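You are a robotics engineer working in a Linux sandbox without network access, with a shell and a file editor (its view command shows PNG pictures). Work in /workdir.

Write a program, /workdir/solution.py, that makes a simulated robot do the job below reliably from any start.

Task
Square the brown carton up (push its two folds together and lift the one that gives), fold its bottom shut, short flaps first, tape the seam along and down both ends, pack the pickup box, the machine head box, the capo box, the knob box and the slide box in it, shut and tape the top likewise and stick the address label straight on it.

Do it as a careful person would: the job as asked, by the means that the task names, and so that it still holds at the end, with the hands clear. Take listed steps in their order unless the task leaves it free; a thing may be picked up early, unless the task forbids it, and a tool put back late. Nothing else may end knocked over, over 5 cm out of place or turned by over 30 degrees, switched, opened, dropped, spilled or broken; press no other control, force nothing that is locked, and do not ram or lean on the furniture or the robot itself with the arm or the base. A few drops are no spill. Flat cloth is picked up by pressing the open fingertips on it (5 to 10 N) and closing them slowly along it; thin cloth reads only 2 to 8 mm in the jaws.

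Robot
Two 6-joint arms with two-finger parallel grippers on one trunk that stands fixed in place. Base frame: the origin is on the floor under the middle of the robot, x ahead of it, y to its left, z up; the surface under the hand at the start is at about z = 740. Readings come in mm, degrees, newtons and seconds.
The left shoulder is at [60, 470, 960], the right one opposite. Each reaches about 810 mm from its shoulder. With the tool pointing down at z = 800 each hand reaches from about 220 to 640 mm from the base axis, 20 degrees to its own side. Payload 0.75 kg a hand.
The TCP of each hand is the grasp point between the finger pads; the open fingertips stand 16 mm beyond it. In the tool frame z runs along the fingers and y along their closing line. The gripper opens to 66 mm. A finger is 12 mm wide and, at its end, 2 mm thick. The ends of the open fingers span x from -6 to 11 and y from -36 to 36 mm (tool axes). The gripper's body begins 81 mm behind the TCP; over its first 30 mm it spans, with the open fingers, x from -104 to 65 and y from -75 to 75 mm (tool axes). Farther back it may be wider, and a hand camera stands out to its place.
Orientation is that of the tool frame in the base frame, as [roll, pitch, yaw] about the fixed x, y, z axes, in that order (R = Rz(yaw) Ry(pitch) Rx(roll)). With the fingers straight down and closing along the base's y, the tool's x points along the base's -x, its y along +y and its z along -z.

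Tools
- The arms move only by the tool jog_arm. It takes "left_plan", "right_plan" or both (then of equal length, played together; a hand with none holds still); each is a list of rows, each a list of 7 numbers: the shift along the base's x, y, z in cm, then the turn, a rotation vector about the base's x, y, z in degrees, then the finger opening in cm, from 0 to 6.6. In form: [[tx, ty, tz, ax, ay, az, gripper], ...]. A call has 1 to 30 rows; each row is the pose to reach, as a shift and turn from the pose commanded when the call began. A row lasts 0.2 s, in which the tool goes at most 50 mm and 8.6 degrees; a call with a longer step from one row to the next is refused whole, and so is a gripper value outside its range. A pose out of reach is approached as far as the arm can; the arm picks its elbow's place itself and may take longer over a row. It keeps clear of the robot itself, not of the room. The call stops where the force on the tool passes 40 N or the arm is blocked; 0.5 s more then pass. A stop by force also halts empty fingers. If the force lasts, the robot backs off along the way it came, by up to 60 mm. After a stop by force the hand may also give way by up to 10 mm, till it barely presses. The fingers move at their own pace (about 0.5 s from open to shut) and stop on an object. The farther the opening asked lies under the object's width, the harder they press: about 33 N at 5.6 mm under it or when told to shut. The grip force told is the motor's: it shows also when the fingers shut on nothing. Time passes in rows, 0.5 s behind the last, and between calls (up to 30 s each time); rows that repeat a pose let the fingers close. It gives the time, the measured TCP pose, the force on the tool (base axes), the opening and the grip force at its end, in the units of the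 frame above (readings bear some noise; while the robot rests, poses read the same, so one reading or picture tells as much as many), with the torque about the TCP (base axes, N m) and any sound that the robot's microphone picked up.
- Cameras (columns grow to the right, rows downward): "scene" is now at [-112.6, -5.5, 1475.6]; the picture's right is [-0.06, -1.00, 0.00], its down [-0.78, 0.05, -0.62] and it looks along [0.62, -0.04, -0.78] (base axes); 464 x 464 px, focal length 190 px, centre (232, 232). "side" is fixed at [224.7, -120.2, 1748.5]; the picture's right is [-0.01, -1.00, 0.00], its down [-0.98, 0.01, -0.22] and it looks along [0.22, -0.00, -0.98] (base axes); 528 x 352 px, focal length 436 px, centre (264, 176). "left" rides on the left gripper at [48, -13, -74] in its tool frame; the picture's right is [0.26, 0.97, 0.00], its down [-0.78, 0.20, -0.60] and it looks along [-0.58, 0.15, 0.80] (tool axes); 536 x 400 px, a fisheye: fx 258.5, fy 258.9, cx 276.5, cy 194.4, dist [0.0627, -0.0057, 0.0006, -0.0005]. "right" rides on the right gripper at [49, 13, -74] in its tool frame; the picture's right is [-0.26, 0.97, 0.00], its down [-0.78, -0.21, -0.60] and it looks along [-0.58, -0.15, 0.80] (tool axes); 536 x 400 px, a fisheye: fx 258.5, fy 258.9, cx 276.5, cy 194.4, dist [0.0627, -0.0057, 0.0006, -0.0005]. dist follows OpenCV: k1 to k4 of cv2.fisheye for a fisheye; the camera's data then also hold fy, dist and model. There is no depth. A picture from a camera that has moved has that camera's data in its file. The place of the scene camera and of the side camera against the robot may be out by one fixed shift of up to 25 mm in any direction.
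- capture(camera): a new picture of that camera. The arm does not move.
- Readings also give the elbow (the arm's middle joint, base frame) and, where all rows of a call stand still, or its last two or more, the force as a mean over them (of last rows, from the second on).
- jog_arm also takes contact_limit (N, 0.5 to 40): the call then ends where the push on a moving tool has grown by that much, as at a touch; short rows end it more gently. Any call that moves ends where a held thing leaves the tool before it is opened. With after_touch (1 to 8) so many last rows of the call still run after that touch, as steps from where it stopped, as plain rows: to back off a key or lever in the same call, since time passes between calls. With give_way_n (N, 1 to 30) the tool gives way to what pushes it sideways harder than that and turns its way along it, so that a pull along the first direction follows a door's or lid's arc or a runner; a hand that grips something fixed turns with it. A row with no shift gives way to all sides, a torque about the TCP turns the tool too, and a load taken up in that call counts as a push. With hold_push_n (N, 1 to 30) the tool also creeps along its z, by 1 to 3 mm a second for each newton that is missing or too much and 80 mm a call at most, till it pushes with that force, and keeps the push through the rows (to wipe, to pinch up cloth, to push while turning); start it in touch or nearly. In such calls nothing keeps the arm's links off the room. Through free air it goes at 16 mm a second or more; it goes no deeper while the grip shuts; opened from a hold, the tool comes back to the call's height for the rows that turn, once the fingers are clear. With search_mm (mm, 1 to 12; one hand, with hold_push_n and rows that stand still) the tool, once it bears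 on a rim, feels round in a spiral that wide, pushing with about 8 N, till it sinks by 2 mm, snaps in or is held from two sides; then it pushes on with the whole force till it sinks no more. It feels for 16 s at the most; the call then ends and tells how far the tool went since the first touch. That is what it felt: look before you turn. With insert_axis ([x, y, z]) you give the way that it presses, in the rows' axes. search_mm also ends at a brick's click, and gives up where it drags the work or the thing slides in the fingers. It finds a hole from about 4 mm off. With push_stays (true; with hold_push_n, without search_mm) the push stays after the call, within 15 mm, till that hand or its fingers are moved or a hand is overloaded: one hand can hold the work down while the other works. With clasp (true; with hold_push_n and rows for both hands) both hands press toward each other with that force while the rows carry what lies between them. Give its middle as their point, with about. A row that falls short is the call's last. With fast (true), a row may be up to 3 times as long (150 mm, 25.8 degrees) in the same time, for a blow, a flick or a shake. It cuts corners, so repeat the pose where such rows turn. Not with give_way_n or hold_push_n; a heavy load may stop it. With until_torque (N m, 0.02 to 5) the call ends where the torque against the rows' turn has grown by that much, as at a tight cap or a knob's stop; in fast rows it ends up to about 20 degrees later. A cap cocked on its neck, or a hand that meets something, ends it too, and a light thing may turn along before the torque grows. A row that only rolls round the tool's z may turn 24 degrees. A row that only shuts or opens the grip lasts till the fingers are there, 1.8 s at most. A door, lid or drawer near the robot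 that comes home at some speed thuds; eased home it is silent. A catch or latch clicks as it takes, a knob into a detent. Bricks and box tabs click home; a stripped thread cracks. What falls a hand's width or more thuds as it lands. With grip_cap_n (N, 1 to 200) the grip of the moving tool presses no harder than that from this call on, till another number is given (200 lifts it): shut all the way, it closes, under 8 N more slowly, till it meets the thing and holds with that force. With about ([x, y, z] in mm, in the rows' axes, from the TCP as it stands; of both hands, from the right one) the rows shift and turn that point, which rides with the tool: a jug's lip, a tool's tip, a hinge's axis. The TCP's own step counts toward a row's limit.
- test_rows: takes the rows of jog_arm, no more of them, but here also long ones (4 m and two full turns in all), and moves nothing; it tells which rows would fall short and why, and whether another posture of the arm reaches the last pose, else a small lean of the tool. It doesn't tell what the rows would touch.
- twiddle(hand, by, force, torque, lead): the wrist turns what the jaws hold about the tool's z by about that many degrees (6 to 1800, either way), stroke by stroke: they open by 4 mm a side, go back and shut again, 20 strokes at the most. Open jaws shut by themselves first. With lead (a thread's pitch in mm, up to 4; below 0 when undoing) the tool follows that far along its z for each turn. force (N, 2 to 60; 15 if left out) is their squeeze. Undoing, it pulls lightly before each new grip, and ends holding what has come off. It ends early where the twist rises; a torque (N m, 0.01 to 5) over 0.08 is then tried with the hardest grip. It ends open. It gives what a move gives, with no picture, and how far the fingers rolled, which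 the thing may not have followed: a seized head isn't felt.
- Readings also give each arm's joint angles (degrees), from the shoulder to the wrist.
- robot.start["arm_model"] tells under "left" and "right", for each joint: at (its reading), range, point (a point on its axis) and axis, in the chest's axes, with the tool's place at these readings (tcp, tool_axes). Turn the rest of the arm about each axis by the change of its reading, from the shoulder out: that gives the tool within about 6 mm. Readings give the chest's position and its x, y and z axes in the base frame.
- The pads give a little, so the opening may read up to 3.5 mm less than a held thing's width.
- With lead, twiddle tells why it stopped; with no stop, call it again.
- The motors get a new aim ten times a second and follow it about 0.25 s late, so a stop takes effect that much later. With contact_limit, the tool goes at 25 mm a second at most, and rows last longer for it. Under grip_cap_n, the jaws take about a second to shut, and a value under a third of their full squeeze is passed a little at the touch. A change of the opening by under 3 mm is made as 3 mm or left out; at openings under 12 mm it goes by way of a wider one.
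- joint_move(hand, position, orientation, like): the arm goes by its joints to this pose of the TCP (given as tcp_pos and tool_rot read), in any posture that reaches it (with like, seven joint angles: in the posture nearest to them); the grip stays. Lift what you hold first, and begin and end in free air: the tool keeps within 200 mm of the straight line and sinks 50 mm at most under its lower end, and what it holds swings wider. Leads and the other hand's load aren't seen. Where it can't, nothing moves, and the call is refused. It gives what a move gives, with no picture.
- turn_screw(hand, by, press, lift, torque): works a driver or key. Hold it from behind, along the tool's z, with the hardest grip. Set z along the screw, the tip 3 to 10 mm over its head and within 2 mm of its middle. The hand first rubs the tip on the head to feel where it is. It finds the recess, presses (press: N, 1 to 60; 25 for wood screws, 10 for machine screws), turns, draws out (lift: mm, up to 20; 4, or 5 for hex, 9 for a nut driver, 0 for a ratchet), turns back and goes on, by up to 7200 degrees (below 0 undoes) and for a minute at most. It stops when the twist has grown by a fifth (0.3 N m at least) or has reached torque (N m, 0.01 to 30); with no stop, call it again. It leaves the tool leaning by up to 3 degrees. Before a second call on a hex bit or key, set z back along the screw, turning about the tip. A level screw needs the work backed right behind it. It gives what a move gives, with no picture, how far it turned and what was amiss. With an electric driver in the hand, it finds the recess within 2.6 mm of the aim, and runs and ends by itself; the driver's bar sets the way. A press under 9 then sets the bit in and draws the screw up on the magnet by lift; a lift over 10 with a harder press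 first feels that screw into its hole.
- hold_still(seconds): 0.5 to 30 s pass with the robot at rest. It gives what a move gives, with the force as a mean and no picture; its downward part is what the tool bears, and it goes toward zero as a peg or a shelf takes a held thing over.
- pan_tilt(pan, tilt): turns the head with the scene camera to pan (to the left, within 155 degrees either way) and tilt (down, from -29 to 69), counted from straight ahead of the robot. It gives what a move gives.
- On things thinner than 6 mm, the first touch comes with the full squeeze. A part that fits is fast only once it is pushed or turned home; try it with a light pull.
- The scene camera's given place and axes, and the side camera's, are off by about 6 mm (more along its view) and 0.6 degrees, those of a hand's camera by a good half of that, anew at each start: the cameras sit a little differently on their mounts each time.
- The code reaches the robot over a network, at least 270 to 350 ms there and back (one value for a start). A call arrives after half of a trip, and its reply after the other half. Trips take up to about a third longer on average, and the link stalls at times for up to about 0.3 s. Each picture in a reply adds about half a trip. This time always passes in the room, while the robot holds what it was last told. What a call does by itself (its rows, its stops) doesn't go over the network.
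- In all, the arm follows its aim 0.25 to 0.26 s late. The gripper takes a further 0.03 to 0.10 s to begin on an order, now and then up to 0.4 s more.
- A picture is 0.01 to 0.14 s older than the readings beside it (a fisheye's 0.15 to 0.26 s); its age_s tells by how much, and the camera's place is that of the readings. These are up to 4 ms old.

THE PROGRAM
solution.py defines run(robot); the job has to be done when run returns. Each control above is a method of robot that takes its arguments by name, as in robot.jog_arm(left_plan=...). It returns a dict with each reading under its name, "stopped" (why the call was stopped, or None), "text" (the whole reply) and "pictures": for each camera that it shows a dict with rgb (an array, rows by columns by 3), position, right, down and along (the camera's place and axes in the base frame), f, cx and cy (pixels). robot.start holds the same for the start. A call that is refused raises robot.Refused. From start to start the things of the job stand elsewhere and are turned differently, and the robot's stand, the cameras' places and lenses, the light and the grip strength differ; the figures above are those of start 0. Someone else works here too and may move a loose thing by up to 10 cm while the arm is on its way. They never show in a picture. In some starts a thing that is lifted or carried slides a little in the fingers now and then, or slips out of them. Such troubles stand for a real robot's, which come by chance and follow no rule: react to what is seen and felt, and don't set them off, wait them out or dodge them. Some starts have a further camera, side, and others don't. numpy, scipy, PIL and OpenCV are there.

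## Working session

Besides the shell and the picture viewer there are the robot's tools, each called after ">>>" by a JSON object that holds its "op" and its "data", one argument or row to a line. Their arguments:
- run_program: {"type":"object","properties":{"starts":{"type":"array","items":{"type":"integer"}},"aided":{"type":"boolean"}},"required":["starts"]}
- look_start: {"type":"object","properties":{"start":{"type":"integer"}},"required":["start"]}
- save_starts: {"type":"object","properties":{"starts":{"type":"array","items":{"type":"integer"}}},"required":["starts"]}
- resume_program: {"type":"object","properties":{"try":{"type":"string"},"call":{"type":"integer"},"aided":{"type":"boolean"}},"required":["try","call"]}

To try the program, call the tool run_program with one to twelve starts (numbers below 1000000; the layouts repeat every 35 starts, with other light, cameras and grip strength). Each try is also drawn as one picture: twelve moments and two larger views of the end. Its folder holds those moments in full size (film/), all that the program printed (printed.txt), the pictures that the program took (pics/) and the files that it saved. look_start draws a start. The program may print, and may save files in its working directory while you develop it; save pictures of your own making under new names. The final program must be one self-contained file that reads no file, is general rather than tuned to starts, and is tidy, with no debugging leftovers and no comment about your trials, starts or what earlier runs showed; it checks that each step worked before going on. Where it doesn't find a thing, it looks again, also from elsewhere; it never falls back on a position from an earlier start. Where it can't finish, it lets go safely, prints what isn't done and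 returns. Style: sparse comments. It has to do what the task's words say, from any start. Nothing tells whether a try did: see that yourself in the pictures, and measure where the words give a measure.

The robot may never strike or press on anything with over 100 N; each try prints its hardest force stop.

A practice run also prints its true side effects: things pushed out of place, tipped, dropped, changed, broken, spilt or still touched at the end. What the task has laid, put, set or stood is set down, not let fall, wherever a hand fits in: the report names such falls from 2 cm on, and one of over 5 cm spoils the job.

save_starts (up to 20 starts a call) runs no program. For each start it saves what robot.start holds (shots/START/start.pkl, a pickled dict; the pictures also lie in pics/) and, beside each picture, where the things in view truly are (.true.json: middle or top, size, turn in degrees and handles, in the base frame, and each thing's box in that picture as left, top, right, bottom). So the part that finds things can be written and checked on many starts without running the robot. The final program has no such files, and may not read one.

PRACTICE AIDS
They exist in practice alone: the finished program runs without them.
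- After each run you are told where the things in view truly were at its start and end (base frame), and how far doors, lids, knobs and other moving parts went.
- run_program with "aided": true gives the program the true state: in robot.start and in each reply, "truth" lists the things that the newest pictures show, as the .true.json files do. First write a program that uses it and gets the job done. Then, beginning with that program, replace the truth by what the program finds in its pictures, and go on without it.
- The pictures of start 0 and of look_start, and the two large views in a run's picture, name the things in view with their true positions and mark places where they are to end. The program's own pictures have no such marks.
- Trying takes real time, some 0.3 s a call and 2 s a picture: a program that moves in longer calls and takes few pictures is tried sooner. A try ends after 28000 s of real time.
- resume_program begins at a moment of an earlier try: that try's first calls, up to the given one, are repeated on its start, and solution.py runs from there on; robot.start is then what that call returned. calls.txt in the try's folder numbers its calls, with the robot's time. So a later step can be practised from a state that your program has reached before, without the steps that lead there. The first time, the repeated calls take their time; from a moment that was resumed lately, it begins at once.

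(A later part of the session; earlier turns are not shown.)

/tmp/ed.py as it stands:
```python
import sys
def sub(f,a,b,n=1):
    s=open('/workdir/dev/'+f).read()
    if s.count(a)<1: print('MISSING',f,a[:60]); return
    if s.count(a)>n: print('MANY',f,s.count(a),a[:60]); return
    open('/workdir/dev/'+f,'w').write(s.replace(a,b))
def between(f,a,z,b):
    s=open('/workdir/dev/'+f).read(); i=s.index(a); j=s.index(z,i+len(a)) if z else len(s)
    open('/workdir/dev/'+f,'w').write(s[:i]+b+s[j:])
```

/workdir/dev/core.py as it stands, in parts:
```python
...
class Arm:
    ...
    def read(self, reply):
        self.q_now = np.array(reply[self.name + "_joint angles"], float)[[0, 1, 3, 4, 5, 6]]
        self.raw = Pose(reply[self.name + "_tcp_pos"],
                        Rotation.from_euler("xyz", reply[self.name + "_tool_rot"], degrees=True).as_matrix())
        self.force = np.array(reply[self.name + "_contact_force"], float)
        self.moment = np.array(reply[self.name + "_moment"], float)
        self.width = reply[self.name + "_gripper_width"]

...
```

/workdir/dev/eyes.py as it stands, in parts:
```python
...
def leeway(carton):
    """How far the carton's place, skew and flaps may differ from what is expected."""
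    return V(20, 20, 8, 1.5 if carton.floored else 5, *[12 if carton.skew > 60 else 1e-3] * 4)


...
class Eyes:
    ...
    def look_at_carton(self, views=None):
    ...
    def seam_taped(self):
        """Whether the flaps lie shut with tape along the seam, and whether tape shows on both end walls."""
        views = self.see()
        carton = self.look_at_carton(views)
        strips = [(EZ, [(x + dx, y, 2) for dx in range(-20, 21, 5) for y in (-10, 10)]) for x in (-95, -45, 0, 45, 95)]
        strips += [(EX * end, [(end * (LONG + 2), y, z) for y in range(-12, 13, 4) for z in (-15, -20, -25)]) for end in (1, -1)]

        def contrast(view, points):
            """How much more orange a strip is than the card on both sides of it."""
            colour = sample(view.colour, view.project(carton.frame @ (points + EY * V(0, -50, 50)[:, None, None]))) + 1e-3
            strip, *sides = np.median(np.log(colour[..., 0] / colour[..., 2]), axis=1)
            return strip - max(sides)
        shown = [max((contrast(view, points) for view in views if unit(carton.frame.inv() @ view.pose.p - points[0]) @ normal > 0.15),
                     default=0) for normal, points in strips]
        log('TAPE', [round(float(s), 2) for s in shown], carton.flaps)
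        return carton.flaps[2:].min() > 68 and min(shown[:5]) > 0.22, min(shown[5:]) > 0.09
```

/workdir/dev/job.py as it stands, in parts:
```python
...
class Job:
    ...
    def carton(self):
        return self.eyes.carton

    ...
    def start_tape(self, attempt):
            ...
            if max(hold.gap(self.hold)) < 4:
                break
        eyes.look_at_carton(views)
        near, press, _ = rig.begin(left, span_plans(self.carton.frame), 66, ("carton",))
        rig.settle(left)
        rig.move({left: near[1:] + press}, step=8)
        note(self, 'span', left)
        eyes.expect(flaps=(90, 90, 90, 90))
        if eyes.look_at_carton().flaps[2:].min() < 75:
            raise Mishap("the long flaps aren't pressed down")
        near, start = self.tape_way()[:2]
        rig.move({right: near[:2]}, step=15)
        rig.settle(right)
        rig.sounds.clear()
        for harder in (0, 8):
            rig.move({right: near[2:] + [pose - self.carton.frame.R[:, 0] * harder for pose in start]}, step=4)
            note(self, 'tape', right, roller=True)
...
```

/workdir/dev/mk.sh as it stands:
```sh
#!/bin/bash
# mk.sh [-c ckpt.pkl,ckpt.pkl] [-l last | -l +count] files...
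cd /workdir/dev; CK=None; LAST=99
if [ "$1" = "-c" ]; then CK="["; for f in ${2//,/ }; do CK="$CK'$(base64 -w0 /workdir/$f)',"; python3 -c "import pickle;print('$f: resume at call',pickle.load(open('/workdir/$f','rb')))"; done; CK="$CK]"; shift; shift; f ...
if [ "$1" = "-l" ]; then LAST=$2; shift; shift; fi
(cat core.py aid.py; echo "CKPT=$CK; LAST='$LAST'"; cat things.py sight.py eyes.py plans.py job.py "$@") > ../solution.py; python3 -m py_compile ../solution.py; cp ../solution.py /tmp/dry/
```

```bash
cd /workdir; python3 - <<'E'
exec(open('/tmp/ed.py').read())
sub('eyes.py','1.5 if carton.floored else 5','1 if carton.floored else 5')
sub('eyes.py','carton.flaps[2:].min() > 68 and','carton.flaps[2:].min() > 60 and')
sub('job.py','if eyes.look_at_carton().flaps[2:].min() < 75:','if eyes.look_at_carton().flaps[2:].min() < 72 - 4 * attempt:')
E
bash dev/mk.sh stub.py; python3 /tmp/t.py 1131 2>&1 | tail -7; cat dev/da.sh; time bash dev/da.sh 2>&1 | tail -50
```

```text
[ 377.4 -173.8  842.6] -52.081979992103044 89.48917788096097 [90.  90.  75.6 80.1] 0.9174129543546461
[90.  88.9 81.  79.5] 0.9121928583467622
[ 379.5 -176.   842.6] -52.40750809885276 91.66914359179125 [90.  89.9 83.2 84.9] 0.904852828097294
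[90.  84.9 83.2 85.3] 0.9156198108556491
TAPE [0.86, 0.88, 0.85, 0.68, 0.67, 0.47, 0.98] [90.  84.9 83.2 85.3]
(np.True_, np.True_)
#!/bin/bash
# dry-run many layouts, two at a time
cd /workdir/dev; export OMP_NUM_THREADS=1 OPENBLAS_NUM_THREADS=1
echo ${@:-$(seq 0 34)} | tr ' ' '\n' | xargs -P2 -I{} sh -c 'python3 dry.py {} > /tmp/dry/{}.out 2>&1; echo {} $(grep -c relocate /tmp/dry/{}/log.txt) $(grep "^site" /tmp/dry/{}/log.txt | sed "s/site \(.\)[a-z]*/\1/; s/740\. *//; s/\.[0-9]*//g") $(grep "trying again" /tmp/dry/{}.out | sort | uniq -c | cut -c1-90) $(tail -1 /tmp/dry/{}.out | sed "s/<run_path>.//" | cut -c1-100)'
Still running in the background as job /tmp/bash_jobs.1000/51669229c852 (pid 31741).
```

```bash
tail -42 /tmp/bash_jobs.1000/51669229c852/stdout | cut -c1-260; cat /tmp/bash_jobs.1000/51669229c852/stderr
```

```text
[90.  84.9 83.2 85.3] 0.9156198108556491
TAPE [0.86, 0.88, 0.85, 0.68, 0.67, 0.47, 0.98] [90.  84.9 83.2 85.3]
(np.True_, np.True_)
#!/bin/bash
# dry-run many layouts, two at a time
cd /workdir/dev; export OMP_NUM_THREADS=1 OPENBLAS_NUM_THREADS=1
echo ${@:-$(seq 0 34)} | tr ' ' '\n' | xargs -P2 -I{} sh -c 'python3 dry.py {} > /tmp/dry/{}.out 2>&1; echo {} $(grep -c relocate /tmp/dry/{}/log.txt) $(grep "^site" /tmp/dry/{}/log.txt | sed "s/site \(.\)[a-z]*/\1/; s/740\. *//; s/\.[0-9]*//g") $(grep "trying
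1 10 s 16 [ 378 -182 ] -52 178 l 10 [ 452 -170 ] -66 133 f 33 [ 410 -115 ] -88 37 dry ok, clock 1345
0 10 s 16 [ 378 -182 ] -52 127 l 15 [ 452 -185 ] -66 73 f 46 [ 390 -190 ] -96 50 dry ok, clock 1395
2 9 s 15 [ 378 -182 ] -52 82 l 12 [ 452 -170 ] -66 72 f 39 [450 20 ] -76 49 dry ok, clock 1366
3 11 s 15 [ 378 -182 ] -52 80 l 18 [ 437 -170 ] -66 30 f 41 [ 390 -190 ] -90 24 dry ok, clock 1356
4 10 s 15 [ 378 -182 ] -52 180 l 10 [ 452 -170 ] -66 135 f 32 [450 -85 ] -88 32 dry ok, clock 1338
5 11 s 15 [ 378 -182 ] -52 112 l 10 [ 452 -170 ] -66 55 f 34 [ 410 -205 ] -90 33 dry ok, clock 1346
7 9 s 16 [ 378 -182 ] -52 172 l 10 [ 452 -170 ] -66 123 f 23 [ 430 -190 ] -96 106 dry ok, clock 1322
6 11 s 15 [ 378 -182 ] -52 142 l 10 [ 452 -170 ] -66 91 f 37 [ 430 -205 ] -78 32 dry ok, clock 1376
8 10 s 15 [ 378 -182 ] -52 144 l 10 [ 452 -170 ] -66 134 f 26 [430 -10 ] -88 63 dry ok, clock 1361
9 11 s 17 [ 378 -182 ] -52 146 l 10 [ 452 -170 ] -66 96 f 36 [ 390 -175 ] -91 42 dry ok, clock 1369
10 10 s 15 [ 378 -182 ] -52 144 l 10 [ 452 -170 ] -66 86 f 25 [ 450 -190 ] -88 49 dry ok, clock 1331
11 9 s 16 [ 378 -182 ] -52 194 l 10 [ 452 -170 ] -66 163 f 31 [ 410 -145 ] -96 37 dry ok, clock 1341
12 10 s 14 [ 378 -182 ] -52 142 l 10 [ 452 -170 ] -66 137 f 30 [450 -25 ] -76 46 dry ok, clock 1356
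13 11 s 16 [ 378 -182 ] -52 180 l 10 [ 452 -170 ] -66 133 f 38 [ 430 -100 ] -96 32 dry ok, clock 1381
14 10 s 15 [ 378 -182 ] -52 147 l 11 [ 452 -170 ] -66 133 f 34 [430 -25 ] -96 34 dry ok, clock 1336
15 11 s 15 [ 378 -182 ] -52 164 l 10 [ 452 -170 ] -66 117 f 27 [ 450 -115 ] -88 49 dry ok, clock 1388
16 9 s 16 [ 378 -182 ] -52 107 l 16 [ 452 -170 ] -66 46 f 55 [ 370 -175 ] -96 28 dry ok, clock 1336
17 10 s 16 [ 378 -182 ] -52 112 l 10 [ 452 -170 ] -66 55 f 34 [ 410 -205 ] -90 33 dry ok, clock 1322
18 13 s 15 [ 378 -182 ] -52 118 l 19 [ 437 -170 ] -66 76 f 50 [ 390 -115 ] -96 32 dry ok, clock 1449
20 11 s 15 [ 378 -182 ] -52 191 l 10 [ 452 -170 ] -66 168 f 25 [450 5 ] -76 64 dry ok, clock 1405
19 9 s 15 [ 378 -182 ] -52 184 l 11 [ 452 -170 ] -66 165 f 27 [ 410 -115 ] -88 45 dry ok, clock 1345
21 10 s 16 [ 378 -182 ] -52 127 l 11 [ 452 -170 ] -66 120 f 41 [410 -10 ] -96 25 dry ok, clock 1339
22 11 s 17 [ 378 -182 ] -52 182 l 11 [ 452 -170 ] -66 167 f 30 [ 410 -100 ] -88 92 dry ok, clock 1427
23 9 s 15 [ 378 -182 ] -52 168 l 10 [ 452 -170 ] -66 141 f 39 [390 -70 ] -96 37 dry ok, clock 1354
24 10 s 15 [ 378 -182 ] -52 100 l 11 [ 452 -170 ] -66 89 f 74 [390 20 ] -96 49 dry ok, clock 1410
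25 11 s 16 [ 378 -182 ] -52 147 l 11 [ 452 -170 ] -66 120 f 44 [410 -85 ] -96 33 dry ok, clock 1387
26 13 s 14 [ 378 -182 ] -52 42 l 29 [ 422 -200 ] -66 28 f 93 [ 390 -265 ] -90 12 dry ok, clock 1418
27 10 s 15 [ 378 -182 ] -52 168 l 10 [ 452 -170 ] -66 147 f 33 [390 -55 ] -90 43 dry ok, clock 1330
28 6 s 16 [ 378 -182 ] -52 64 l 23 [ 452 -170 ] -66 48 f 76 [ 350 -235 ] -104 28 dry ok, clock 1307
29 11 s 16 [ 378 -182 ] -52 142 l 10 [ 452 -170 ] -66 105 f 33 [ 450 -115 ] -76 36 dry ok, clock 1367
30 9 s 16 [ 378 -182 ] -52 59 l 24 [ 452 -170 ] -66 28 f 88 [ 350 -220 ] -96 39 dry ok, clock 1360
31 10 s 15 [ 378 -182 ] -52 100 l 10 [ 452 -170 ] -66 55 f 66 [ 370 -190 ] -100 14 dry ok, clock 1377
32 9 s 15 [ 378 -182 ] -52 168 l 10 [ 452 -170 ] -66 147 f 31 [410 -70 ] -88 54 dry ok, clock 1382
33 10 s 16 [ 378 -182 ] -52 83 l 13 [ 452 -170 ] -66 74 f 52 [450 20 ] -104 24 dry ok, clock 1365
34 9 s 15 [ 378 -182 ] -52 107 l 18 [ 452 -185 ] -66 93 f 55 [ 370 -190 ] -104 60 dry ok, clock 1372

real	17m47.075s
user	34m10.376s
sys	0m1.990s
```

>>> {"op": "run_program", "data": {
  "starts": [120,121,122,123,124,125,126,127,128,129,130,131],
  "aided": true
}}

```text
start 120: the program ran to its end; ended at 1889 s after 1060 calls; force stops 0; side effects: none; picture: runs/115_start120/film.png
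truly, at the start (base frame, mm): pickup box middle [359.0, 172.0, 759.0], turned 71.0 degrees; brown carton inside top [458.0, -230.0, 823.0], turned -90.0 degrees; machine head box middle [445.0, 130.0, 756.0], turned -93.0 degrees; capo box middle [330.0, -47.0, 753.0], turned -119.0 degrees; knob box middle [487.0, -22.0, 754.0], turned -151.0 degrees; slide box middle [619.0, -41.0, 756.0], turned 165.0 degrees; address label middle [570.0, 120.0, 815.0], turned -90.0 degrees; brown carton back wall middle [501.0, -390.0, 751.0], turned to 178.0 degrees (shut 90.0, open 0.0); brown carton back bottom flap middle [410.0, -390.0, 751.0], turned to 0.0 degrees (shut 90.0, open 0.0); brown carton front bottom flap middle [411.0, -230.0, 742.0], turned to 0.0 degrees (shut 90.0, open 0.0); brown carton left wall middle [502.0, -190.0, 748.0], turned to 2.0 degrees (shut 90.0, open 0.0); brown carton left bottom flap middle [415.0, -190.0, 748.0], turned to 0.0 degrees (shut 90.0, open 0.0); brown carton back top flap middle [592.0, -391.0, 751.0], turned to 0.0 degrees (shut 90.0, open 0.0); brown carton front top flap middle [593.0, -231.0, 742.0], turned to 0.0 degrees (shut 90.0, open 0.0); brown carton left top flap middle [590.0, -191.0, 748.0], turned to 0.0 degrees (shut 90.0, open 0.0); label feeder middle [596.0, 120.0, 777.0], turned -90.0 degrees
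truly, at the end (base frame, mm): brown carton middle [457.0, -124.0, 792.0], turned -54.0 degrees; address label middle [360.0, -199.0, 845.0], turned -143.0 degrees; brown carton left top flap middle [346.0, -109.0, 839.0], turned to 89.9 degrees (shut 90.0, open 0.0); brown carton left wall middle [320.0, -77.0, 792.0], turned to 87.6 degrees (shut 90.0, open 0.0); brown carton right top flap middle [440.0, -241.0, 839.0], turned to 89.9 degrees (shut 90.0, open 0.0); label feeder middle [596.0, 120.0, 777.0], turned -90.0 degrees; brown carton back top flap middle [362.0, -202.0, 843.0], turned to 90.2 degrees (shut 90.0, open 0.0); brown carton front top flap middle [424.0, -148.0, 843.0], turned to 90.1 degrees (shut 90.0, open 0.0); red tape gun middle [507.0, -598.0, 769.0], turned 12.0 degrees; brown carton right wall middle [465.0, -273.0, 792.0], turned to 87.6 degrees (shut 90.0, open 0.0); brown carton back wall middle [329.0, -226.0, 792.0], turned to 92.4 degrees (shut 90.0, open 0.0)
truly, parts that move: brown carton back wall turns from 90 (shut) to 0 (open) degrees: 178 at the start, 88.2 to 178 on the way, 92.4 at the end; brown carton back bottom flap turns from 90 (shut) to 0 (open) degrees: 0 at the start, -2 to 90.3 on the way, 90 at the end; brown carton front bottom flap turns from 90 (shut) to 0 (open) degrees: 0 at the start, -3.3 to 90.4 on the way, 90 at the end; brown carton left wall turns from 90 (shut) to 0 (open) degrees: 2 at the start, 2 to 91.8 on the way, 87.6 at the end; brown carton left bottom flap turns from 90 (shut) to 0 (open) degrees: 0 at the start, 0 to 92.9 on the way, 89.7 at the end; brown carton back top flap turns from 90 (shut) to 0 (open) degrees: 0 at the start, -36.9 to 90.5 on the way, 90.2 at the end; brown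 carton front top flap turns from 90 (shut) to 0 (open) degrees: 0 at the start, -39.4 to 90.3 on the way, 90.1 at the end; brown carton left top flap turns from 90 (shut) to 0 (open) degrees: 0 at the start, 0 to 91.5 on the way, 89.9 at the end

start 121: the program ran to its end; ended at 1981 s after 1061 calls; force stops 0; side effects: none; picture: runs/115_start121/film.png
truly, at the start (base frame, mm): brown carton middle [362.0, -279.0, 742.0], turned -58.0 degrees; pickup box middle [339.0, 173.0, 759.0], turned 68.0 degrees; brown carton inside top [324.0, -303.0, 823.0], turned -58.0 degrees; machine head box middle [408.0, 35.0, 756.0], turned -103.0 degrees; capo box middle [307.0, -5.0, 753.0], turned 91.0 degrees; knob box middle [537.0, -139.0, 754.0], turned -70.0 degrees; slide box middle [516.0, 190.0, 756.0], turned 115.0 degrees; address label middle [537.0, 39.0, 815.0], turned -73.0 degrees; brown carton left wall middle [341.0, -245.0, 748.0], turned to 2.0 degrees (shut 90.0, open 0.0); brown carton left bottom flap middle [267.0, -291.0, 748.0], turned to 0.0 degrees (shut 90.0, open 0.0); brown carton front bottom flap middle [285.0, -328.0, 742.0], turned to 0.0 degrees (shut 90.0, open 0.0); brown carton back wall middle [446.0, -415.0, 751.0], turned to 178.0 degrees (shut 90.0, open 0.0); brown carton left top flap middle [415.0, -199.0, 748.0], turned to 0.0 degrees (shut 90.0, open 0.0); brown carton front top flap middle [440.0, -231.0, 742.0], turned to 0.0 degrees (shut 90.0, open 0.0); brown carton back bottom flap middle [369.0, -463.0, 751.0], turned to 0.0 degrees (shut 90.0, open 0.0); brown carton back top flap middle [524.0, -367.0, 751.0], turned to 0.0 degrees (shut 90.0, open 0.0)
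truly, at the end (base frame, mm): brown carton middle [451.0, -112.0, 792.0], turned -52.0 degrees; address label middle [355.0, -189.0, 845.0], turned -142.0 degrees; brown carton left top flap middle [340.0, -99.0, 839.0], turned to 89.8 degrees (shut 90.0, open 0.0); brown carton left wall middle [313.0, -68.0, 792.0], turned to 87.6 degrees (shut 90.0, open 0.0); brown carton right top flap middle [437.0, -230.0, 839.0], turned to 89.8 degrees (shut 90.0, open 0.0); label feeder middle [562.0, 47.0, 777.0], turned -73.0 degrees; brown carton front top flap middle [419.0, -137.0, 843.0], turned to 90.1 degrees (shut 90.0, open 0.0); brown carton back top flap middle [357.0, -192.0, 843.0], turned to 90.1 degrees (shut 90.0, open 0.0); red tape gun middle [428.0, -657.0, 769.0], turned -1.0 degrees; brown carton right wall middle [463.0, -261.0, 792.0], turned to 87.6 degrees (shut 90.0, open 0.0); brown carton back wall middle [325.0, -217.0, 792.0], turned to 92.4 degrees (shut 90.0, open 0.0)
truly, parts that move: brown carton left wall turns from 90 (shut) to 0 (open) degrees: 2 at the start, 2 to 91.7 on the way, 87.6 at the end; brown carton left bottom flap turns from 90 (shut) to 0 (open) degrees: 0 at the start, 0 to 95.9 on the way, 89.7 at the end; brown carton front bottom flap turns from 90 (shut) to 0 (open) degrees: 0 at the start, -2.9 to 90.3 on the way, 90 at the end; brown carton back wall turns from 90 (shut) to 0 (open) degrees: 178 at the start, 88.3 to 178 on the way, 92.4 at the end; brown carton left top flap turns from 90 (shut) to 0 (open) degrees: 0 at the start, 0 to 90 on the way, 89.8 at the end; brown carton front top flap turns from 90 (shut) to 0 (open) degrees: 0 at the start, -37.9 to 90.3 on the way, 90.1 at the end; brown carton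 back bottom flap turns from 90 (shut) to 0 (open) degrees: 0 at the start, -3.7 to 90.3 on the way, 90 at the end; brown carton back top flap turns from 90 (shut) to 0 (open) degrees: 0 at the start, -43.8 to 90.3 on the way, 90.1 at the end
trying again: a long flap isn't down

start 122: the program ran to its end; ended at 2090 s after 1145 calls; force stops 0; side effects: none; picture: runs/115_start122/film.png
truly, at the start (base frame, mm): pickup box middle [326.0, 0.0, 759.0], turned -64.0 degrees; brown carton inside top [415.0, -280.0, 823.0], turned -90.0 degrees; machine head box middle [470.0, 106.0, 756.0], turned 64.0 degrees; capo box middle [370.0, -88.0, 753.0], turned -2.0 degrees; knob box middle [654.0, -163.0, 754.0], turned 76.0 degrees; slide box middle [420.0, -8.0, 756.0], turned -123.0 degrees; address label middle [570.0, 20.0, 815.0], turned -90.0 degrees; brown carton front bottom flap middle [369.0, -280.0, 742.0], turned to 0.0 degrees (shut 90.0, open 0.0); brown carton left bottom flap middle [373.0, -240.0, 748.0], turned to 0.0 degrees (shut 90.0, open 0.0); brown carton back bottom flap middle [369.0, -440.0, 751.0], turned to 0.0 degrees (shut 90.0, open 0.0); brown carton left wall middle [460.0, -240.0, 748.0], turned to 2.0 degrees (shut 90.0, open 0.0); brown carton back wall middle [460.0, -440.0, 751.0], turned to 178.0 degrees (shut 90.0, open 0.0); brown carton left top flap middle [547.0, -240.0, 748.0], turned to 0.0 degrees (shut 90.0, open 0.0); brown carton front top flap middle [551.0, -280.0, 742.0], turned to 0.0 degrees (shut 90.0, open 0.0); brown carton back top flap middle [551.0, -440.0, 751.0], turned to 0.0 degrees (shut 90.0, open 0.0); label feeder middle [596.0, 20.0, 777.0], turned -90.0 degrees
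truly, at the end (base frame, mm): brown carton middle [441.0, -136.0, 792.0], turned -57.0 degrees; address label middle [341.0, -205.0, 845.0], turned -146.0 degrees; brown carton right top flap middle [418.0, -252.0, 839.0], turned to 89.8 degrees (shut 90.0, open 0.0); brown carton left top flap middle [331.0, -115.0, 839.0], turned to 89.8 degrees (shut 90.0, open 0.0); brown carton left wall middle [307.0, -82.0, 792.0], turned to 87.6 degrees (shut 90.0, open 0.0); brown carton back top flap middle [342.0, -209.0, 843.0], turned to 90.1 degrees (shut 90.0, open 0.0); brown carton right wall middle [442.0, -285.0, 792.0], turned to 87.6 degrees (shut 90.0, open 0.0); brown carton front top flap middle [407.0, -158.0, 843.0], turned to 90.1 degrees (shut 90.0, open 0.0); brown carton back wall middle [308.0, -232.0, 792.0], turned to 92.4 degrees (shut 90.0, open 0.0); label feeder middle [596.0, 20.0, 777.0], turned -90.0 degrees; red tape gun middle [493.0, -702.0, 769.0], turned 12.0 degrees
truly, parts that move: brown carton front bottom flap turns from 90 (shut) to 0 (open) degrees: 0 at the start, -3 to 90.4 on the way, 90 at the end; brown carton left bottom flap turns from 90 (shut) to 0 (open) degrees: 0 at the start, 0 to 98.2 on the way, 89.7 at the end; brown carton back bottom flap turns from 90 (shut) to 0 (open) degrees: 0 at the start, -4.3 to 90.3 on the way, 90 at the end; brown carton left wall turns from 90 (shut) to 0 (open) degrees: 2 at the start, 2 to 91.1 on the way, 87.6 at the end; brown carton back wall turns from 90 (shut) to 0 (open) degrees: 178 at the start, 88.9 to 178 on the way, 92.4 at the end; brown carton left top flap turns from 90 (shut) to 0 (open) degrees: 0 at the start, 0 to 91.1 on the way, 89.8 at the end; brown carton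 front top flap turns from 90 (shut) to 0 (open) degrees: 0 at the start, -40 to 90.3 on the way, 90.1 at the end; brown carton back top flap turns from 90 (shut) to 0 (open) degrees: 0 at the start, -36.4 to 90.4 on the way, 90.1 at the end

start 123: the program ran to its end; ended at 2100 s after 1176 calls; force stops 0; side effects: none; picture: runs/115_start123/film.png
truly, at the start (base frame, mm): brown carton middle [480.0, -218.0, 742.0], turned -96.0 degrees; pickup box middle [343.0, 64.0, 759.0], turned 93.0 degrees; brown carton inside top [435.0, -213.0, 823.0], turned -96.0 degrees; machine head box middle [443.0, 165.0, 756.0], turned 88.0 degrees; capo box middle [568.0, -8.0, 753.0], turned -5.0 degrees; knob box middle [441.0, -38.0, 754.0], turned 31.0 degrees; slide box middle [298.0, -227.0, 756.0], turned -113.0 degrees; address label middle [523.0, 93.0, 815.0], turned -88.0 degrees; brown carton front bottom flap middle [389.0, -208.0, 742.0], turned to 0.0 degrees (shut 90.0, open 0.0); brown carton left bottom flap middle [397.0, -168.0, 748.0], turned to 0.0 degrees (shut 90.0, open 0.0); brown carton back bottom flap middle [371.0, -367.0, 751.0], turned to 0.0 degrees (shut 90.0, open 0.0); label feeder middle [549.0, 93.0, 777.0], turned -88.0 degrees; brown carton left wall middle [484.0, -178.0, 748.0], turned to 2.0 degrees (shut 90.0, open 0.0); brown carton back wall middle [462.0, -377.0, 751.0], turned to 178.0 degrees (shut 90.0, open 0.0); brown carton left top flap middle [571.0, -188.0, 748.0], turned to 0.0 degrees (shut 90.0, open 0.0); brown carton front top flap middle [571.0, -228.0, 742.0], turned to 0.0 degrees (shut 90.0, open 0.0)
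truly, at the end (base frame, mm): brown carton middle [446.0, -140.0, 792.0], turned -54.0 degrees; address label middle [348.0, -215.0, 845.0], turned -144.0 degrees; brown carton right top flap middle [427.0, -257.0, 839.0], turned to 90.0 degrees (shut 90.0, open 0.0); label feeder middle [549.0, 93.0, 777.0], turned -88.0 degrees; brown carton left top flap middle [335.0, -123.0, 839.0], turned to 90.0 degrees (shut 90.0, open 0.0); red tape gun middle [461.0, -579.0, 769.0], turned -9.0 degrees; brown carton back top flap middle [349.0, -217.0, 843.0], turned to 90.3 degrees (shut 90.0, open 0.0); brown carton left wall middle [310.0, -91.0, 792.0], turned to 87.6 degrees (shut 90.0, open 0.0); brown carton right wall middle [452.0, -289.0, 792.0], turned to 87.6 degrees (shut 90.0, open 0.0); brown carton back wall middle [316.0, -240.0, 792.0], turned to 92.4 degrees (shut 90.0, open 0.0); brown carton front top flap middle [412.0, -163.0, 843.0], turned to 90.1 degrees (shut 90.0, open 0.0)
truly, parts that move: brown carton front bottom flap turns from 90 (shut) to 0 (open) degrees: 0 at the start, -3.4 to 90.4 on the way, 90 at the end; brown carton left bottom flap turns from 90 (shut) to 0 (open) degrees: 0 at the start, 0 to 97.3 on the way, 89.7 at the end; brown carton back bottom flap turns from 90 (shut) to 0 (open) degrees: 0 at the start, -2.5 to 90.3 on the way, 90 at the end; brown carton left wall turns from 90 (shut) to 0 (open) degrees: 2 at the start, 2 to 90.5 on the way, 87.6 at the end; brown carton back wall turns from 90 (shut) to 0 (open) degrees: 178 at the start, 89.5 to 178 on the way, 92.4 at the end; brown carton left top flap turns from 90 (shut) to 0 (open) degrees: 0 at the start, 0 to 93.4 on the way, 90 at the end; brown carton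 front top flap turns from 90 (shut) to 0 (open) degrees: 0 at the start, -41.5 to 90.3 on the way, 90.1 at the end; brown carton back top flap turns from 90 (shut) to 0 (open) degrees: 0 at the start, -36.5 to 90.4 on the way, 90.3 at the end

start 124: the program ran to its end; ended at 1821 s after 978 calls; force stops 0; side effects: none; picture: runs/115_start124/film.png
truly, at the start (base frame, mm): brown carton middle [399.0, -213.0, 742.0], turned -88.0 degrees; pickup box middle [381.0, 262.0, 759.0], turned 104.0 degrees; brown carton inside top [354.0, -215.0, 823.0], turned -88.0 degrees; machine head box middle [350.0, 140.0, 756.0], turned -3.0 degrees; capo box middle [303.0, -13.0, 753.0], turned -75.0 degrees; knob box middle [387.0, -8.0, 754.0], turned 32.0 degrees; slide box middle [544.0, 59.0, 756.0], turned 136.0 degrees; address label middle [524.0, 190.0, 815.0], turned -86.0 degrees; brown carton left wall middle [397.0, -173.0, 748.0], turned to 2.0 degrees (shut 90.0, open 0.0); brown carton left bottom flap middle [310.0, -176.0, 748.0], turned to 0.0 degrees (shut 90.0, open 0.0); brown carton front bottom flap middle [307.0, -216.0, 742.0], turned to 0.0 degrees (shut 90.0, open 0.0); brown carton left top flap middle [485.0, -171.0, 748.0], turned to 0.0 degrees (shut 90.0, open 0.0); brown carton front top flap middle [490.0, -211.0, 742.0], turned to 0.0 degrees (shut 90.0, open 0.0); brown carton back wall middle [403.0, -373.0, 751.0], turned to 178.0 degrees (shut 90.0, open 0.0); brown carton back bottom flap middle [312.0, -376.0, 751.0], turned to 0.0 degrees (shut 90.0, open 0.0); brown carton back top flap middle [494.0, -371.0, 751.0], turned to 0.0 degrees (shut 90.0, open 0.0)
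truly, at the end (base frame, mm): brown carton middle [442.0, -124.0, 792.0], turned -53.0 degrees; address label middle [346.0, -200.0, 845.0], turned -142.0 degrees; brown carton left top flap middle [331.0, -109.0, 839.0], turned to 90.0 degrees (shut 90.0, open 0.0); label feeder middle [550.0, 191.0, 777.0], turned -86.0 degrees; brown carton right top flap middle [425.0, -241.0, 839.0], turned to 90.0 degrees (shut 90.0, open 0.0); brown carton left wall middle [305.0, -77.0, 792.0], turned to 87.6 degrees (shut 90.0, open 0.0); brown carton back top flap middle [347.0, -202.0, 843.0], turned to 90.3 degrees (shut 90.0, open 0.0); brown carton front top flap middle [409.0, -148.0, 843.0], turned to 90.1 degrees (shut 90.0, open 0.0); brown carton right wall middle [451.0, -273.0, 792.0], turned to 87.6 degrees (shut 90.0, open 0.0); brown carton back wall middle [314.0, -226.0, 792.0], turned to 92.4 degrees (shut 90.0, open 0.0); red tape gun middle [566.0, -546.0, 769.0], turned 6.0 degrees
truly, parts that move: brown carton left wall turns from 90 (shut) to 0 (open) degrees: 2 at the start, 2 to 91.3 on the way, 87.6 at the end; brown carton left bottom flap turns from 90 (shut) to 0 (open) degrees: 0 at the start, 0 to 92.5 on the way, 89.7 at the end; brown carton front bottom flap turns from 90 (shut) to 0 (open) degrees: 0 at the start, -3.9 to 90.4 on the way, 90 at the end; brown carton left top flap turns from 90 (shut) to 0 (open) degrees: 0 at the start, 0 to 93.2 on the way, 90 at the end; brown carton front top flap turns from 90 (shut) to 0 (open) degrees: 0 at the start, -40.4 to 90.3 on the way, 90.1 at the end; brown carton back wall turns from 90 (shut) to 0 (open) degrees: 178 at the start, 88.7 to 178 on the way, 92.4 at the end; brown carton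 back bottom flap turns from 90 (shut) to 0 (open) degrees: 0 at the start, -3.5 to 90.3 on the way, 90 at the end; brown carton back top flap turns from 90 (shut) to 0 (open) degrees: 0 at the start, -36.8 to 90.6 on the way, 90.3 at the end

start 125: the program ran to its end; ended at 2218 s after 1221 calls; force stops 0; side effects: none; picture: runs/115_start125/film.png
truly, at the start (base frame, mm): brown carton middle [449.0, -114.0, 742.0], turned -72.0 degrees; pickup box middle [465.0, 287.0, 759.0], turned 102.0 degrees; brown carton inside top [407.0, -128.0, 823.0], turned -72.0 degrees; machine head box middle [428.0, 164.0, 756.0], turned 68.0 degrees; capo box middle [327.0, 122.0, 753.0], turned 124.0 degrees; knob box middle [588.0, 58.0, 754.0], turned -26.0 degrees; slide box middle [621.0, -58.0, 756.0], turned -55.0 degrees; address label middle [580.0, 274.0, 815.0], turned -99.0 degrees; brown carton front bottom flap middle [362.0, -143.0, 742.0], turned to 0.0 degrees (shut 90.0, open 0.0); brown carton back bottom flap middle [413.0, -295.0, 751.0], turned to 0.0 degrees (shut 90.0, open 0.0); brown carton left bottom flap middle [353.0, -104.0, 748.0], turned to 0.0 degrees (shut 90.0, open 0.0); brown carton back wall middle [499.0, -266.0, 751.0], turned to 178.0 degrees (shut 90.0, open 0.0); brown carton left wall middle [436.0, -76.0, 748.0], turned to 2.0 degrees (shut 90.0, open 0.0); brown carton front top flap middle [536.0, -86.0, 742.0], turned to 0.0 degrees (shut 90.0, open 0.0); brown carton left top flap middle [519.0, -49.0, 748.0], turned to 0.0 degrees (shut 90.0, open 0.0); brown carton back top flap middle [586.0, -237.0, 751.0], turned to 0.0 degrees (shut 90.0, open 0.0)
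truly, at the end (base frame, mm): brown carton middle [446.0, -128.0, 792.0], turned -55.0 degrees; address label middle [350.0, -201.0, 845.0], turned -145.0 degrees; brown carton right top flap middle [426.0, -245.0, 839.0], turned to 89.9 degrees (shut 90.0, open 0.0); brown carton left top flap middle [336.0, -110.0, 839.0], turned to 89.9 degrees (shut 90.0, open 0.0); brown carton left wall middle [311.0, -78.0, 792.0], turned to 87.6 degrees (shut 90.0, open 0.0); brown carton back top flap middle [349.0, -204.0, 843.0], turned to 90.2 degrees (shut 90.0, open 0.0); brown carton right wall middle [451.0, -278.0, 792.0], turned to 87.6 degrees (shut 90.0, open 0.0); brown carton front top flap middle [413.0, -152.0, 843.0], turned to 90.1 degrees (shut 90.0, open 0.0); brown carton back wall middle [316.0, -227.0, 792.0], turned to 92.4 degrees (shut 90.0, open 0.0); label feeder middle [606.0, 270.0, 777.0], turned -99.0 degrees; red tape gun middle [588.0, -494.0, 769.0], turned 10.0 degrees
truly, parts that move: brown carton front bottom flap turns from 90 (shut) to 0 (open) degrees: 0 at the start, -3.1 to 90.5 on the way, 90 at the end; brown carton back bottom flap turns from 90 (shut) to 0 (open) degrees: 0 at the start, -4 to 90.3 on the way, 90 at the end; brown carton left bottom flap turns from 90 (shut) to 0 (open) degrees: 0 at the start, 0 to 94.1 on the way, 89.7 at the end; brown carton back wall turns from 90 (shut) to 0 (open) degrees: 178 at the start, 88.4 to 178 on the way, 92.4 at the end; brown carton left wall turns from 90 (shut) to 0 (open) degrees: 2 at the start, 2 to 91.6 on the way, 87.6 at the end; brown carton front top flap turns from 90 (shut) to 0 (open) degrees: 0 at the start, -39.2 to 90.3 on the way, 90.1 at the end; brown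 carton left top flap turns from 90 (shut) to 0 (open) degrees: 0 at the start, 0 to 92.2 on the way, 89.9 at the end; brown carton back top flap turns from 90 (shut) to 0 (open) degrees: 0 at the start, -37.1 to 90.5 on the way, 90.2 at the end
trying again: stopped in row 5 (left hand): the held thing left the tool; the commanded pose is now the measured one
trying again: the capo box has slipped out
trying again: stopped in row 14 (right hand): the held thing left the tool; the commanded pose is now the measured one
trying again: stopped in row 5 (left hand): the held thing left the tool; the commanded pose is now the measured one
trying again: the knob box has slipped out
trying again: stopped in row 5 (left hand): the held thing left the tool; the commanded pose is now the measured one
trying again: the knob box has slipped out

start 126: the program ran to its end; ended at 1992 s after 1074 calls; force stops 0; side effects: none; picture: runs/115_start126/film.png
truly, at the start (base frame, mm): brown carton middle [349.0, -101.0, 742.0], turned -87.0 degrees; pickup box middle [286.0, 120.0, 759.0], turned -81.0 degrees; brown carton inside top [305.0, -103.0, 823.0], turned -87.0 degrees; machine head box middle [482.0, 318.0, 756.0], turned 170.0 degrees; capo box middle [396.0, 110.0, 753.0], turned -8.0 degrees; knob box middle [569.0, -86.0, 754.0], turned -155.0 degrees; slide box middle [375.0, 219.0, 756.0], turned 117.0 degrees; address label middle [576.0, 178.0, 815.0], turned -106.0 degrees; brown carton left wall middle [347.0, -61.0, 748.0], turned to 2.0 degrees (shut 90.0, open 0.0); brown carton left bottom flap middle [260.0, -65.0, 748.0], turned to 0.0 degrees (shut 90.0, open 0.0); brown carton front bottom flap middle [258.0, -106.0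, 742.0], turned to 0.0 degrees (shut 90.0, open 0.0); label feeder middle [601.0, 171.0, 777.0], turned -106.0 degrees; brown carton back wall middle [358.0, -260.0, 751.0], turned to 178.0 degrees (shut 90.0, open 0.0); brown carton left top flap middle [434.0, -56.0, 748.0], turned to 0.0 degrees (shut 90.0, open 0.0); brown carton back bottom flap middle [266.0, -265.0, 751.0], turned to 0.0 degrees (shut 90.0, open 0.0); brown carton front top flap middle [440.0, -96.0, 742.0], turned to 0.0 degrees (shut 90.0, open 0.0)
truly, at the end (base frame, mm): brown carton middle [452.0, -117.0, 792.0], turned -55.0 degrees; address label middle [354.0, -190.0, 845.0], turned -145.0 degrees; brown carton left top flap middle [341.0, -100.0, 839.0], turned to 89.9 degrees (shut 90.0, open 0.0); red tape gun middle [433.0, -518.0, 769.0], turned 16.0 degrees; brown carton left wall middle [316.0, -68.0, 792.0], turned to 87.6 degrees (shut 90.0, open 0.0); brown carton right top flap middle [433.0, -234.0, 839.0], turned to 89.9 degrees (shut 90.0, open 0.0); brown carton front top flap middle [418.0, -141.0, 843.0], turned to 90.0 degrees (shut 90.0, open 0.0); brown carton back top flap middle [355.0, -194.0, 843.0], turned to 90.2 degrees (shut 90.0, open 0.0); label feeder middle [601.0, 171.0, 777.0], turned -106.0 degrees; brown carton right wall middle [457.0, -267.0, 792.0], turned to 87.6 degrees (shut 90.0, open 0.0); brown carton back wall middle [322.0, -217.0, 792.0], turned to 92.4 degrees (shut 90.0, open 0.0)
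truly, parts that move: brown carton left wall turns from 90 (shut) to 0 (open) degrees: 2 at the start, 2 to 91.6 on the way, 87.6 at the end; brown carton left bottom flap turns from 90 (shut) to 0 (open) degrees: 0 at the start, 0 to 92.9 on the way, 89.7 at the end; brown carton front bottom flap turns from 90 (shut) to 0 (open) degrees: 0 at the start, -3 to 90.4 on the way, 90 at the end; brown carton back wall turns from 90 (shut) to 0 (open) degrees: 178 at the start, 88.4 to 178 on the way, 92.4 at the end; brown carton left top flap turns from 90 (shut) to 0 (open) degrees: 0 at the start, 0 to 90 on the way, 89.9 at the end; brown carton back bottom flap turns from 90 (shut) to 0 (open) degrees: 0 at the start, -2.4 to 90.3 on the way, 90 at the end; brown carton front top flap turns from 90 (shut) to 0 (open) degrees: 0 at the start, -41.2 to 90.3 on the way, 90 at the end; brown carton back top flap turns from 90 (shut) to 0 (open) degrees: 0 at the start, -40 to 90.3 on the way, 90.2 at the end

start 127: the program ran to its end; ended at 2080 s after 1148 calls; force stops 0; side effects: none; picture: runs/115_start127/film.png
truly, at the start (base frame, mm): brown carton middle [433.0, -165.0, 742.0], turned -77.0 degrees; pickup box middle [332.0, 221.0, 759.0], turned 83.0 degrees; brown carton inside top [390.0, -175.0, 823.0], turned -77.0 degrees; machine head box middle [437.0, 58.0, 756.0], turned -4.0 degrees; capo box middle [306.0, 29.0, 753.0], turned -17.0 degrees; knob box middle [589.0, -37.0, 754.0], turned -111.0 degrees; slide box middle [611.0, 70.0, 756.0], turned -28.0 degrees; address label middle [519.0, 185.0, 815.0], turned -96.0 degrees; brown carton front bottom flap middle [344.0, -185.0, 742.0], turned to 0.0 degrees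 (shut 90.0, open 0.0); brown carton left bottom flap middle [339.0, -145.0, 748.0], turned to 0.0 degrees (shut 90.0, open 0.0); brown carton back bottom flap middle [379.0, -341.0, 751.0], turned to 0.0 degrees (shut 90.0, open 0.0); brown carton left wall middle [424.0, -126.0, 748.0], turned to 2.0 degrees (shut 90.0, open 0.0); brown carton back wall middle [468.0, -321.0, 751.0], turned to 178.0 degrees (shut 90.0, open 0.0); brown carton left top flap middle [510.0, -107.0, 748.0], turned to 0.0 degrees (shut 90.0, open 0.0); brown carton front top flap middle [522.0, -145.0, 742.0], turned to 0.0 degrees (shut 90.0, open 0.0); brown carton back top flap middle [557.0, -301.0, 751.0], turned to 0.0 degrees (shut 90.0, open 0.0)
truly, at the end (base frame, mm): brown carton middle [454.0, -120.0, 792.0], turned -53.0 degrees; address label middle [358.0, -198.0, 845.0], turned -142.0 degrees; brown carton left top flap middle [343.0, -107.0, 839.0], turned to 90.0 degrees (shut 90.0, open 0.0); label feeder middle [544.0, 183.0, 777.0], turned -96.0 degrees; brown carton left wall middle [317.0, -76.0, 792.0], turned to 87.6 degrees (shut 90.0, open 0.0); brown carton right top flap middle [439.0, -238.0, 839.0], turned to 90.0 degrees (shut 90.0, open 0.0); brown carton back top flap middle [361.0, -200.0, 843.0], turned to 90.2 degrees (shut 90.0, open 0.0); brown carton front top flap middle [422.0, -145.0, 843.0], turned to 90.1 degrees (shut 90.0, open 0.0); brown carton right wall middle [465.0, -269.0, 792.0], turned to 87.6 degrees (shut 90.0, open 0.0); red tape gun middle [526.0, -559.0, 769.0], turned -2.0 degrees; brown carton back wall middle [328.0, -224.0, 792.0], turned to 92.4 degrees (shut 90.0, open 0.0)
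truly, parts that move: brown carton front bottom flap turns from 90 (shut) to 0 (open) degrees: 0 at the start, -2.8 to 90.3 on the way, 90 at the end; brown carton left bottom flap turns from 90 (shut) to 0 (open) degrees: 0 at the start, 0 to 97.6 on the way, 89.7 at the end; brown carton back bottom flap turns from 90 (shut) to 0 (open) degrees: 0 at the start, -4 to 90.3 on the way, 90 at the end; brown carton left wall turns from 90 (shut) to 0 (open) degrees: 2 at the start, 2 to 91.5 on the way, 87.6 at the end; brown carton back wall turns from 90 (shut) to 0 (open) degrees: 178 at the start, 88.5 to 178 on the way, 92.4 at the end; brown carton left top flap turns from 90 (shut) to 0 (open) degrees: 0 at the start, 0 to 93.2 on the way, 90 at the end; brown carton front top flap turns from 90 (shut) to 0 (open) degrees: 0 at the start, -41.2 to 90.3 on the way, 90.1 at the end; brown carton back top flap turns from 90 (shut) to 0 (open) degrees: 0 at the start, -36.4 to 90.6 on the way, 90.2 at the end
trying again: stopped in row 5 (left hand): the held thing left the tool; the commanded pose is now the measured one
trying again: the capo box has slipped out

start 128: the program ran to its end; ended at 1923 s after 1024 calls; force stops 0; side effects: none; picture: runs/115_start128/film.png
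truly, at the start (base frame, mm): brown carton middle [358.0, -119.0, 742.0], turned -76.0 degrees; pickup box middle [303.0, 216.0, 759.0], turned -33.0 degrees; brown carton inside top [315.0, -129.0, 823.0], turned -76.0 degrees; machine head box middle [442.0, 234.0, 756.0], turned -121.0 degrees; capo box middle [543.0, -36.0, 753.0], turned -17.0 degrees; knob box middle [349.0, 67.0, 754.0], turned -5.0 degrees; slide box middle [404.0, 136.0, 756.0], turned -176.0 degrees; address label middle [569.0, 150.0, 815.0], turned -71.0 degrees; brown carton left wall middle [348.0, -80.0, 748.0], turned to 2.0 degrees (shut 90.0, open 0.0); brown carton left bottom flap middle [263.0, -101.0, 748.0], turned to 0.0 degrees (shut 90.0, open 0.0); brown carton front bottom flap middle [269.0, -141.0, 742.0], turned to 0.0 degrees (shut 90.0, open 0.0); brown carton left top flap middle [433.0, -59.0, 748.0], turned to 0.0 degrees (shut 90.0, open 0.0); brown carton front top flap middle [447.0, -97.0, 742.0], turned to 0.0 degrees (shut 90.0, open 0.0); brown carton back wall middle [396.0, -274.0, 751.0], turned to 178.0 degrees (shut 90.0, open 0.0); label feeder middle [594.0, 158.0, 777.0], turned -71.0 degrees; brown carton back bottom flap middle [307.0, -296.0, 751.0], turned to 0.0 degrees (shut 90.0, open 0.0)
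truly, at the end (base frame, mm): brown carton middle [457.0, -125.0, 792.0], turned -53.0 degrees; address label middle [361.0, -200.0, 845.0], turned -143.0 degrees; brown carton left top flap middle [346.0, -110.0, 839.0], turned to 89.9 degrees (shut 90.0, open 0.0); red tape gun middle [444.0, -558.0, 769.0], turned -6.0 degrees; brown carton left wall middle [320.0, -79.0, 792.0], turned to 87.6 degrees (shut 90.0, open 0.0); brown carton right top flap middle [441.0, -242.0, 839.0], turned to 89.9 degrees (shut 90.0, open 0.0); label feeder middle [594.0, 158.0, 777.0], turned -71.0 degrees; brown carton back top flap middle [363.0, -203.0, 843.0], turned to 90.2 degrees (shut 90.0, open 0.0); brown carton front top flap middle [425.0, -149.0, 843.0], turned to 90.1 degrees (shut 90.0, open 0.0); brown carton right wall middle [467.0, -274.0, 792.0], turned to 87.6 degrees (shut 90.0, open 0.0); brown carton back wall middle [330.0, -228.0, 792.0], turned to 92.4 degrees (shut 90.0, open 0.0)
truly, parts that move: brown carton left wall turns from 90 (shut) to 0 (open) degrees: 2 at the start, 2 to 92.6 on the way, 87.6 at the end; brown carton left bottom flap turns from 90 (shut) to 0 (open) degrees: 0 at the start, 0 to 95.5 on the way, 89.7 at the end; brown carton front bottom flap turns from 90 (shut) to 0 (open) degrees: 0 at the start, -3.5 to 90.4 on the way, 90 at the end; brown carton left top flap turns from 90 (shut) to 0 (open) degrees: 0 at the start, 0 to 90.3 on the way, 89.9 at the end; brown carton front top flap turns from 90 (shut) to 0 (open) degrees: 0 at the start, -36.1 to 90.3 on the way, 90.1 at the end; brown carton back wall turns from 90 (shut) to 0 (open) degrees: 178 at the start, 87.4 to 178 on the way, 92.4 at the end; brown carton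 back bottom flap turns from 90 (shut) to 0 (open) degrees: 0 at the start, -3.7 to 90.3 on the way, 90 at the end; brown carton back top flap turns from 90 (shut) to 0 (open) degrees: 0 at the start, -46.1 to 90.3 on the way, 90.2 at the end

start 129: the program ran to its end; ended at 1950 s after 1096 calls; force stops 0; side effects: none; picture: runs/115_start129/film.png
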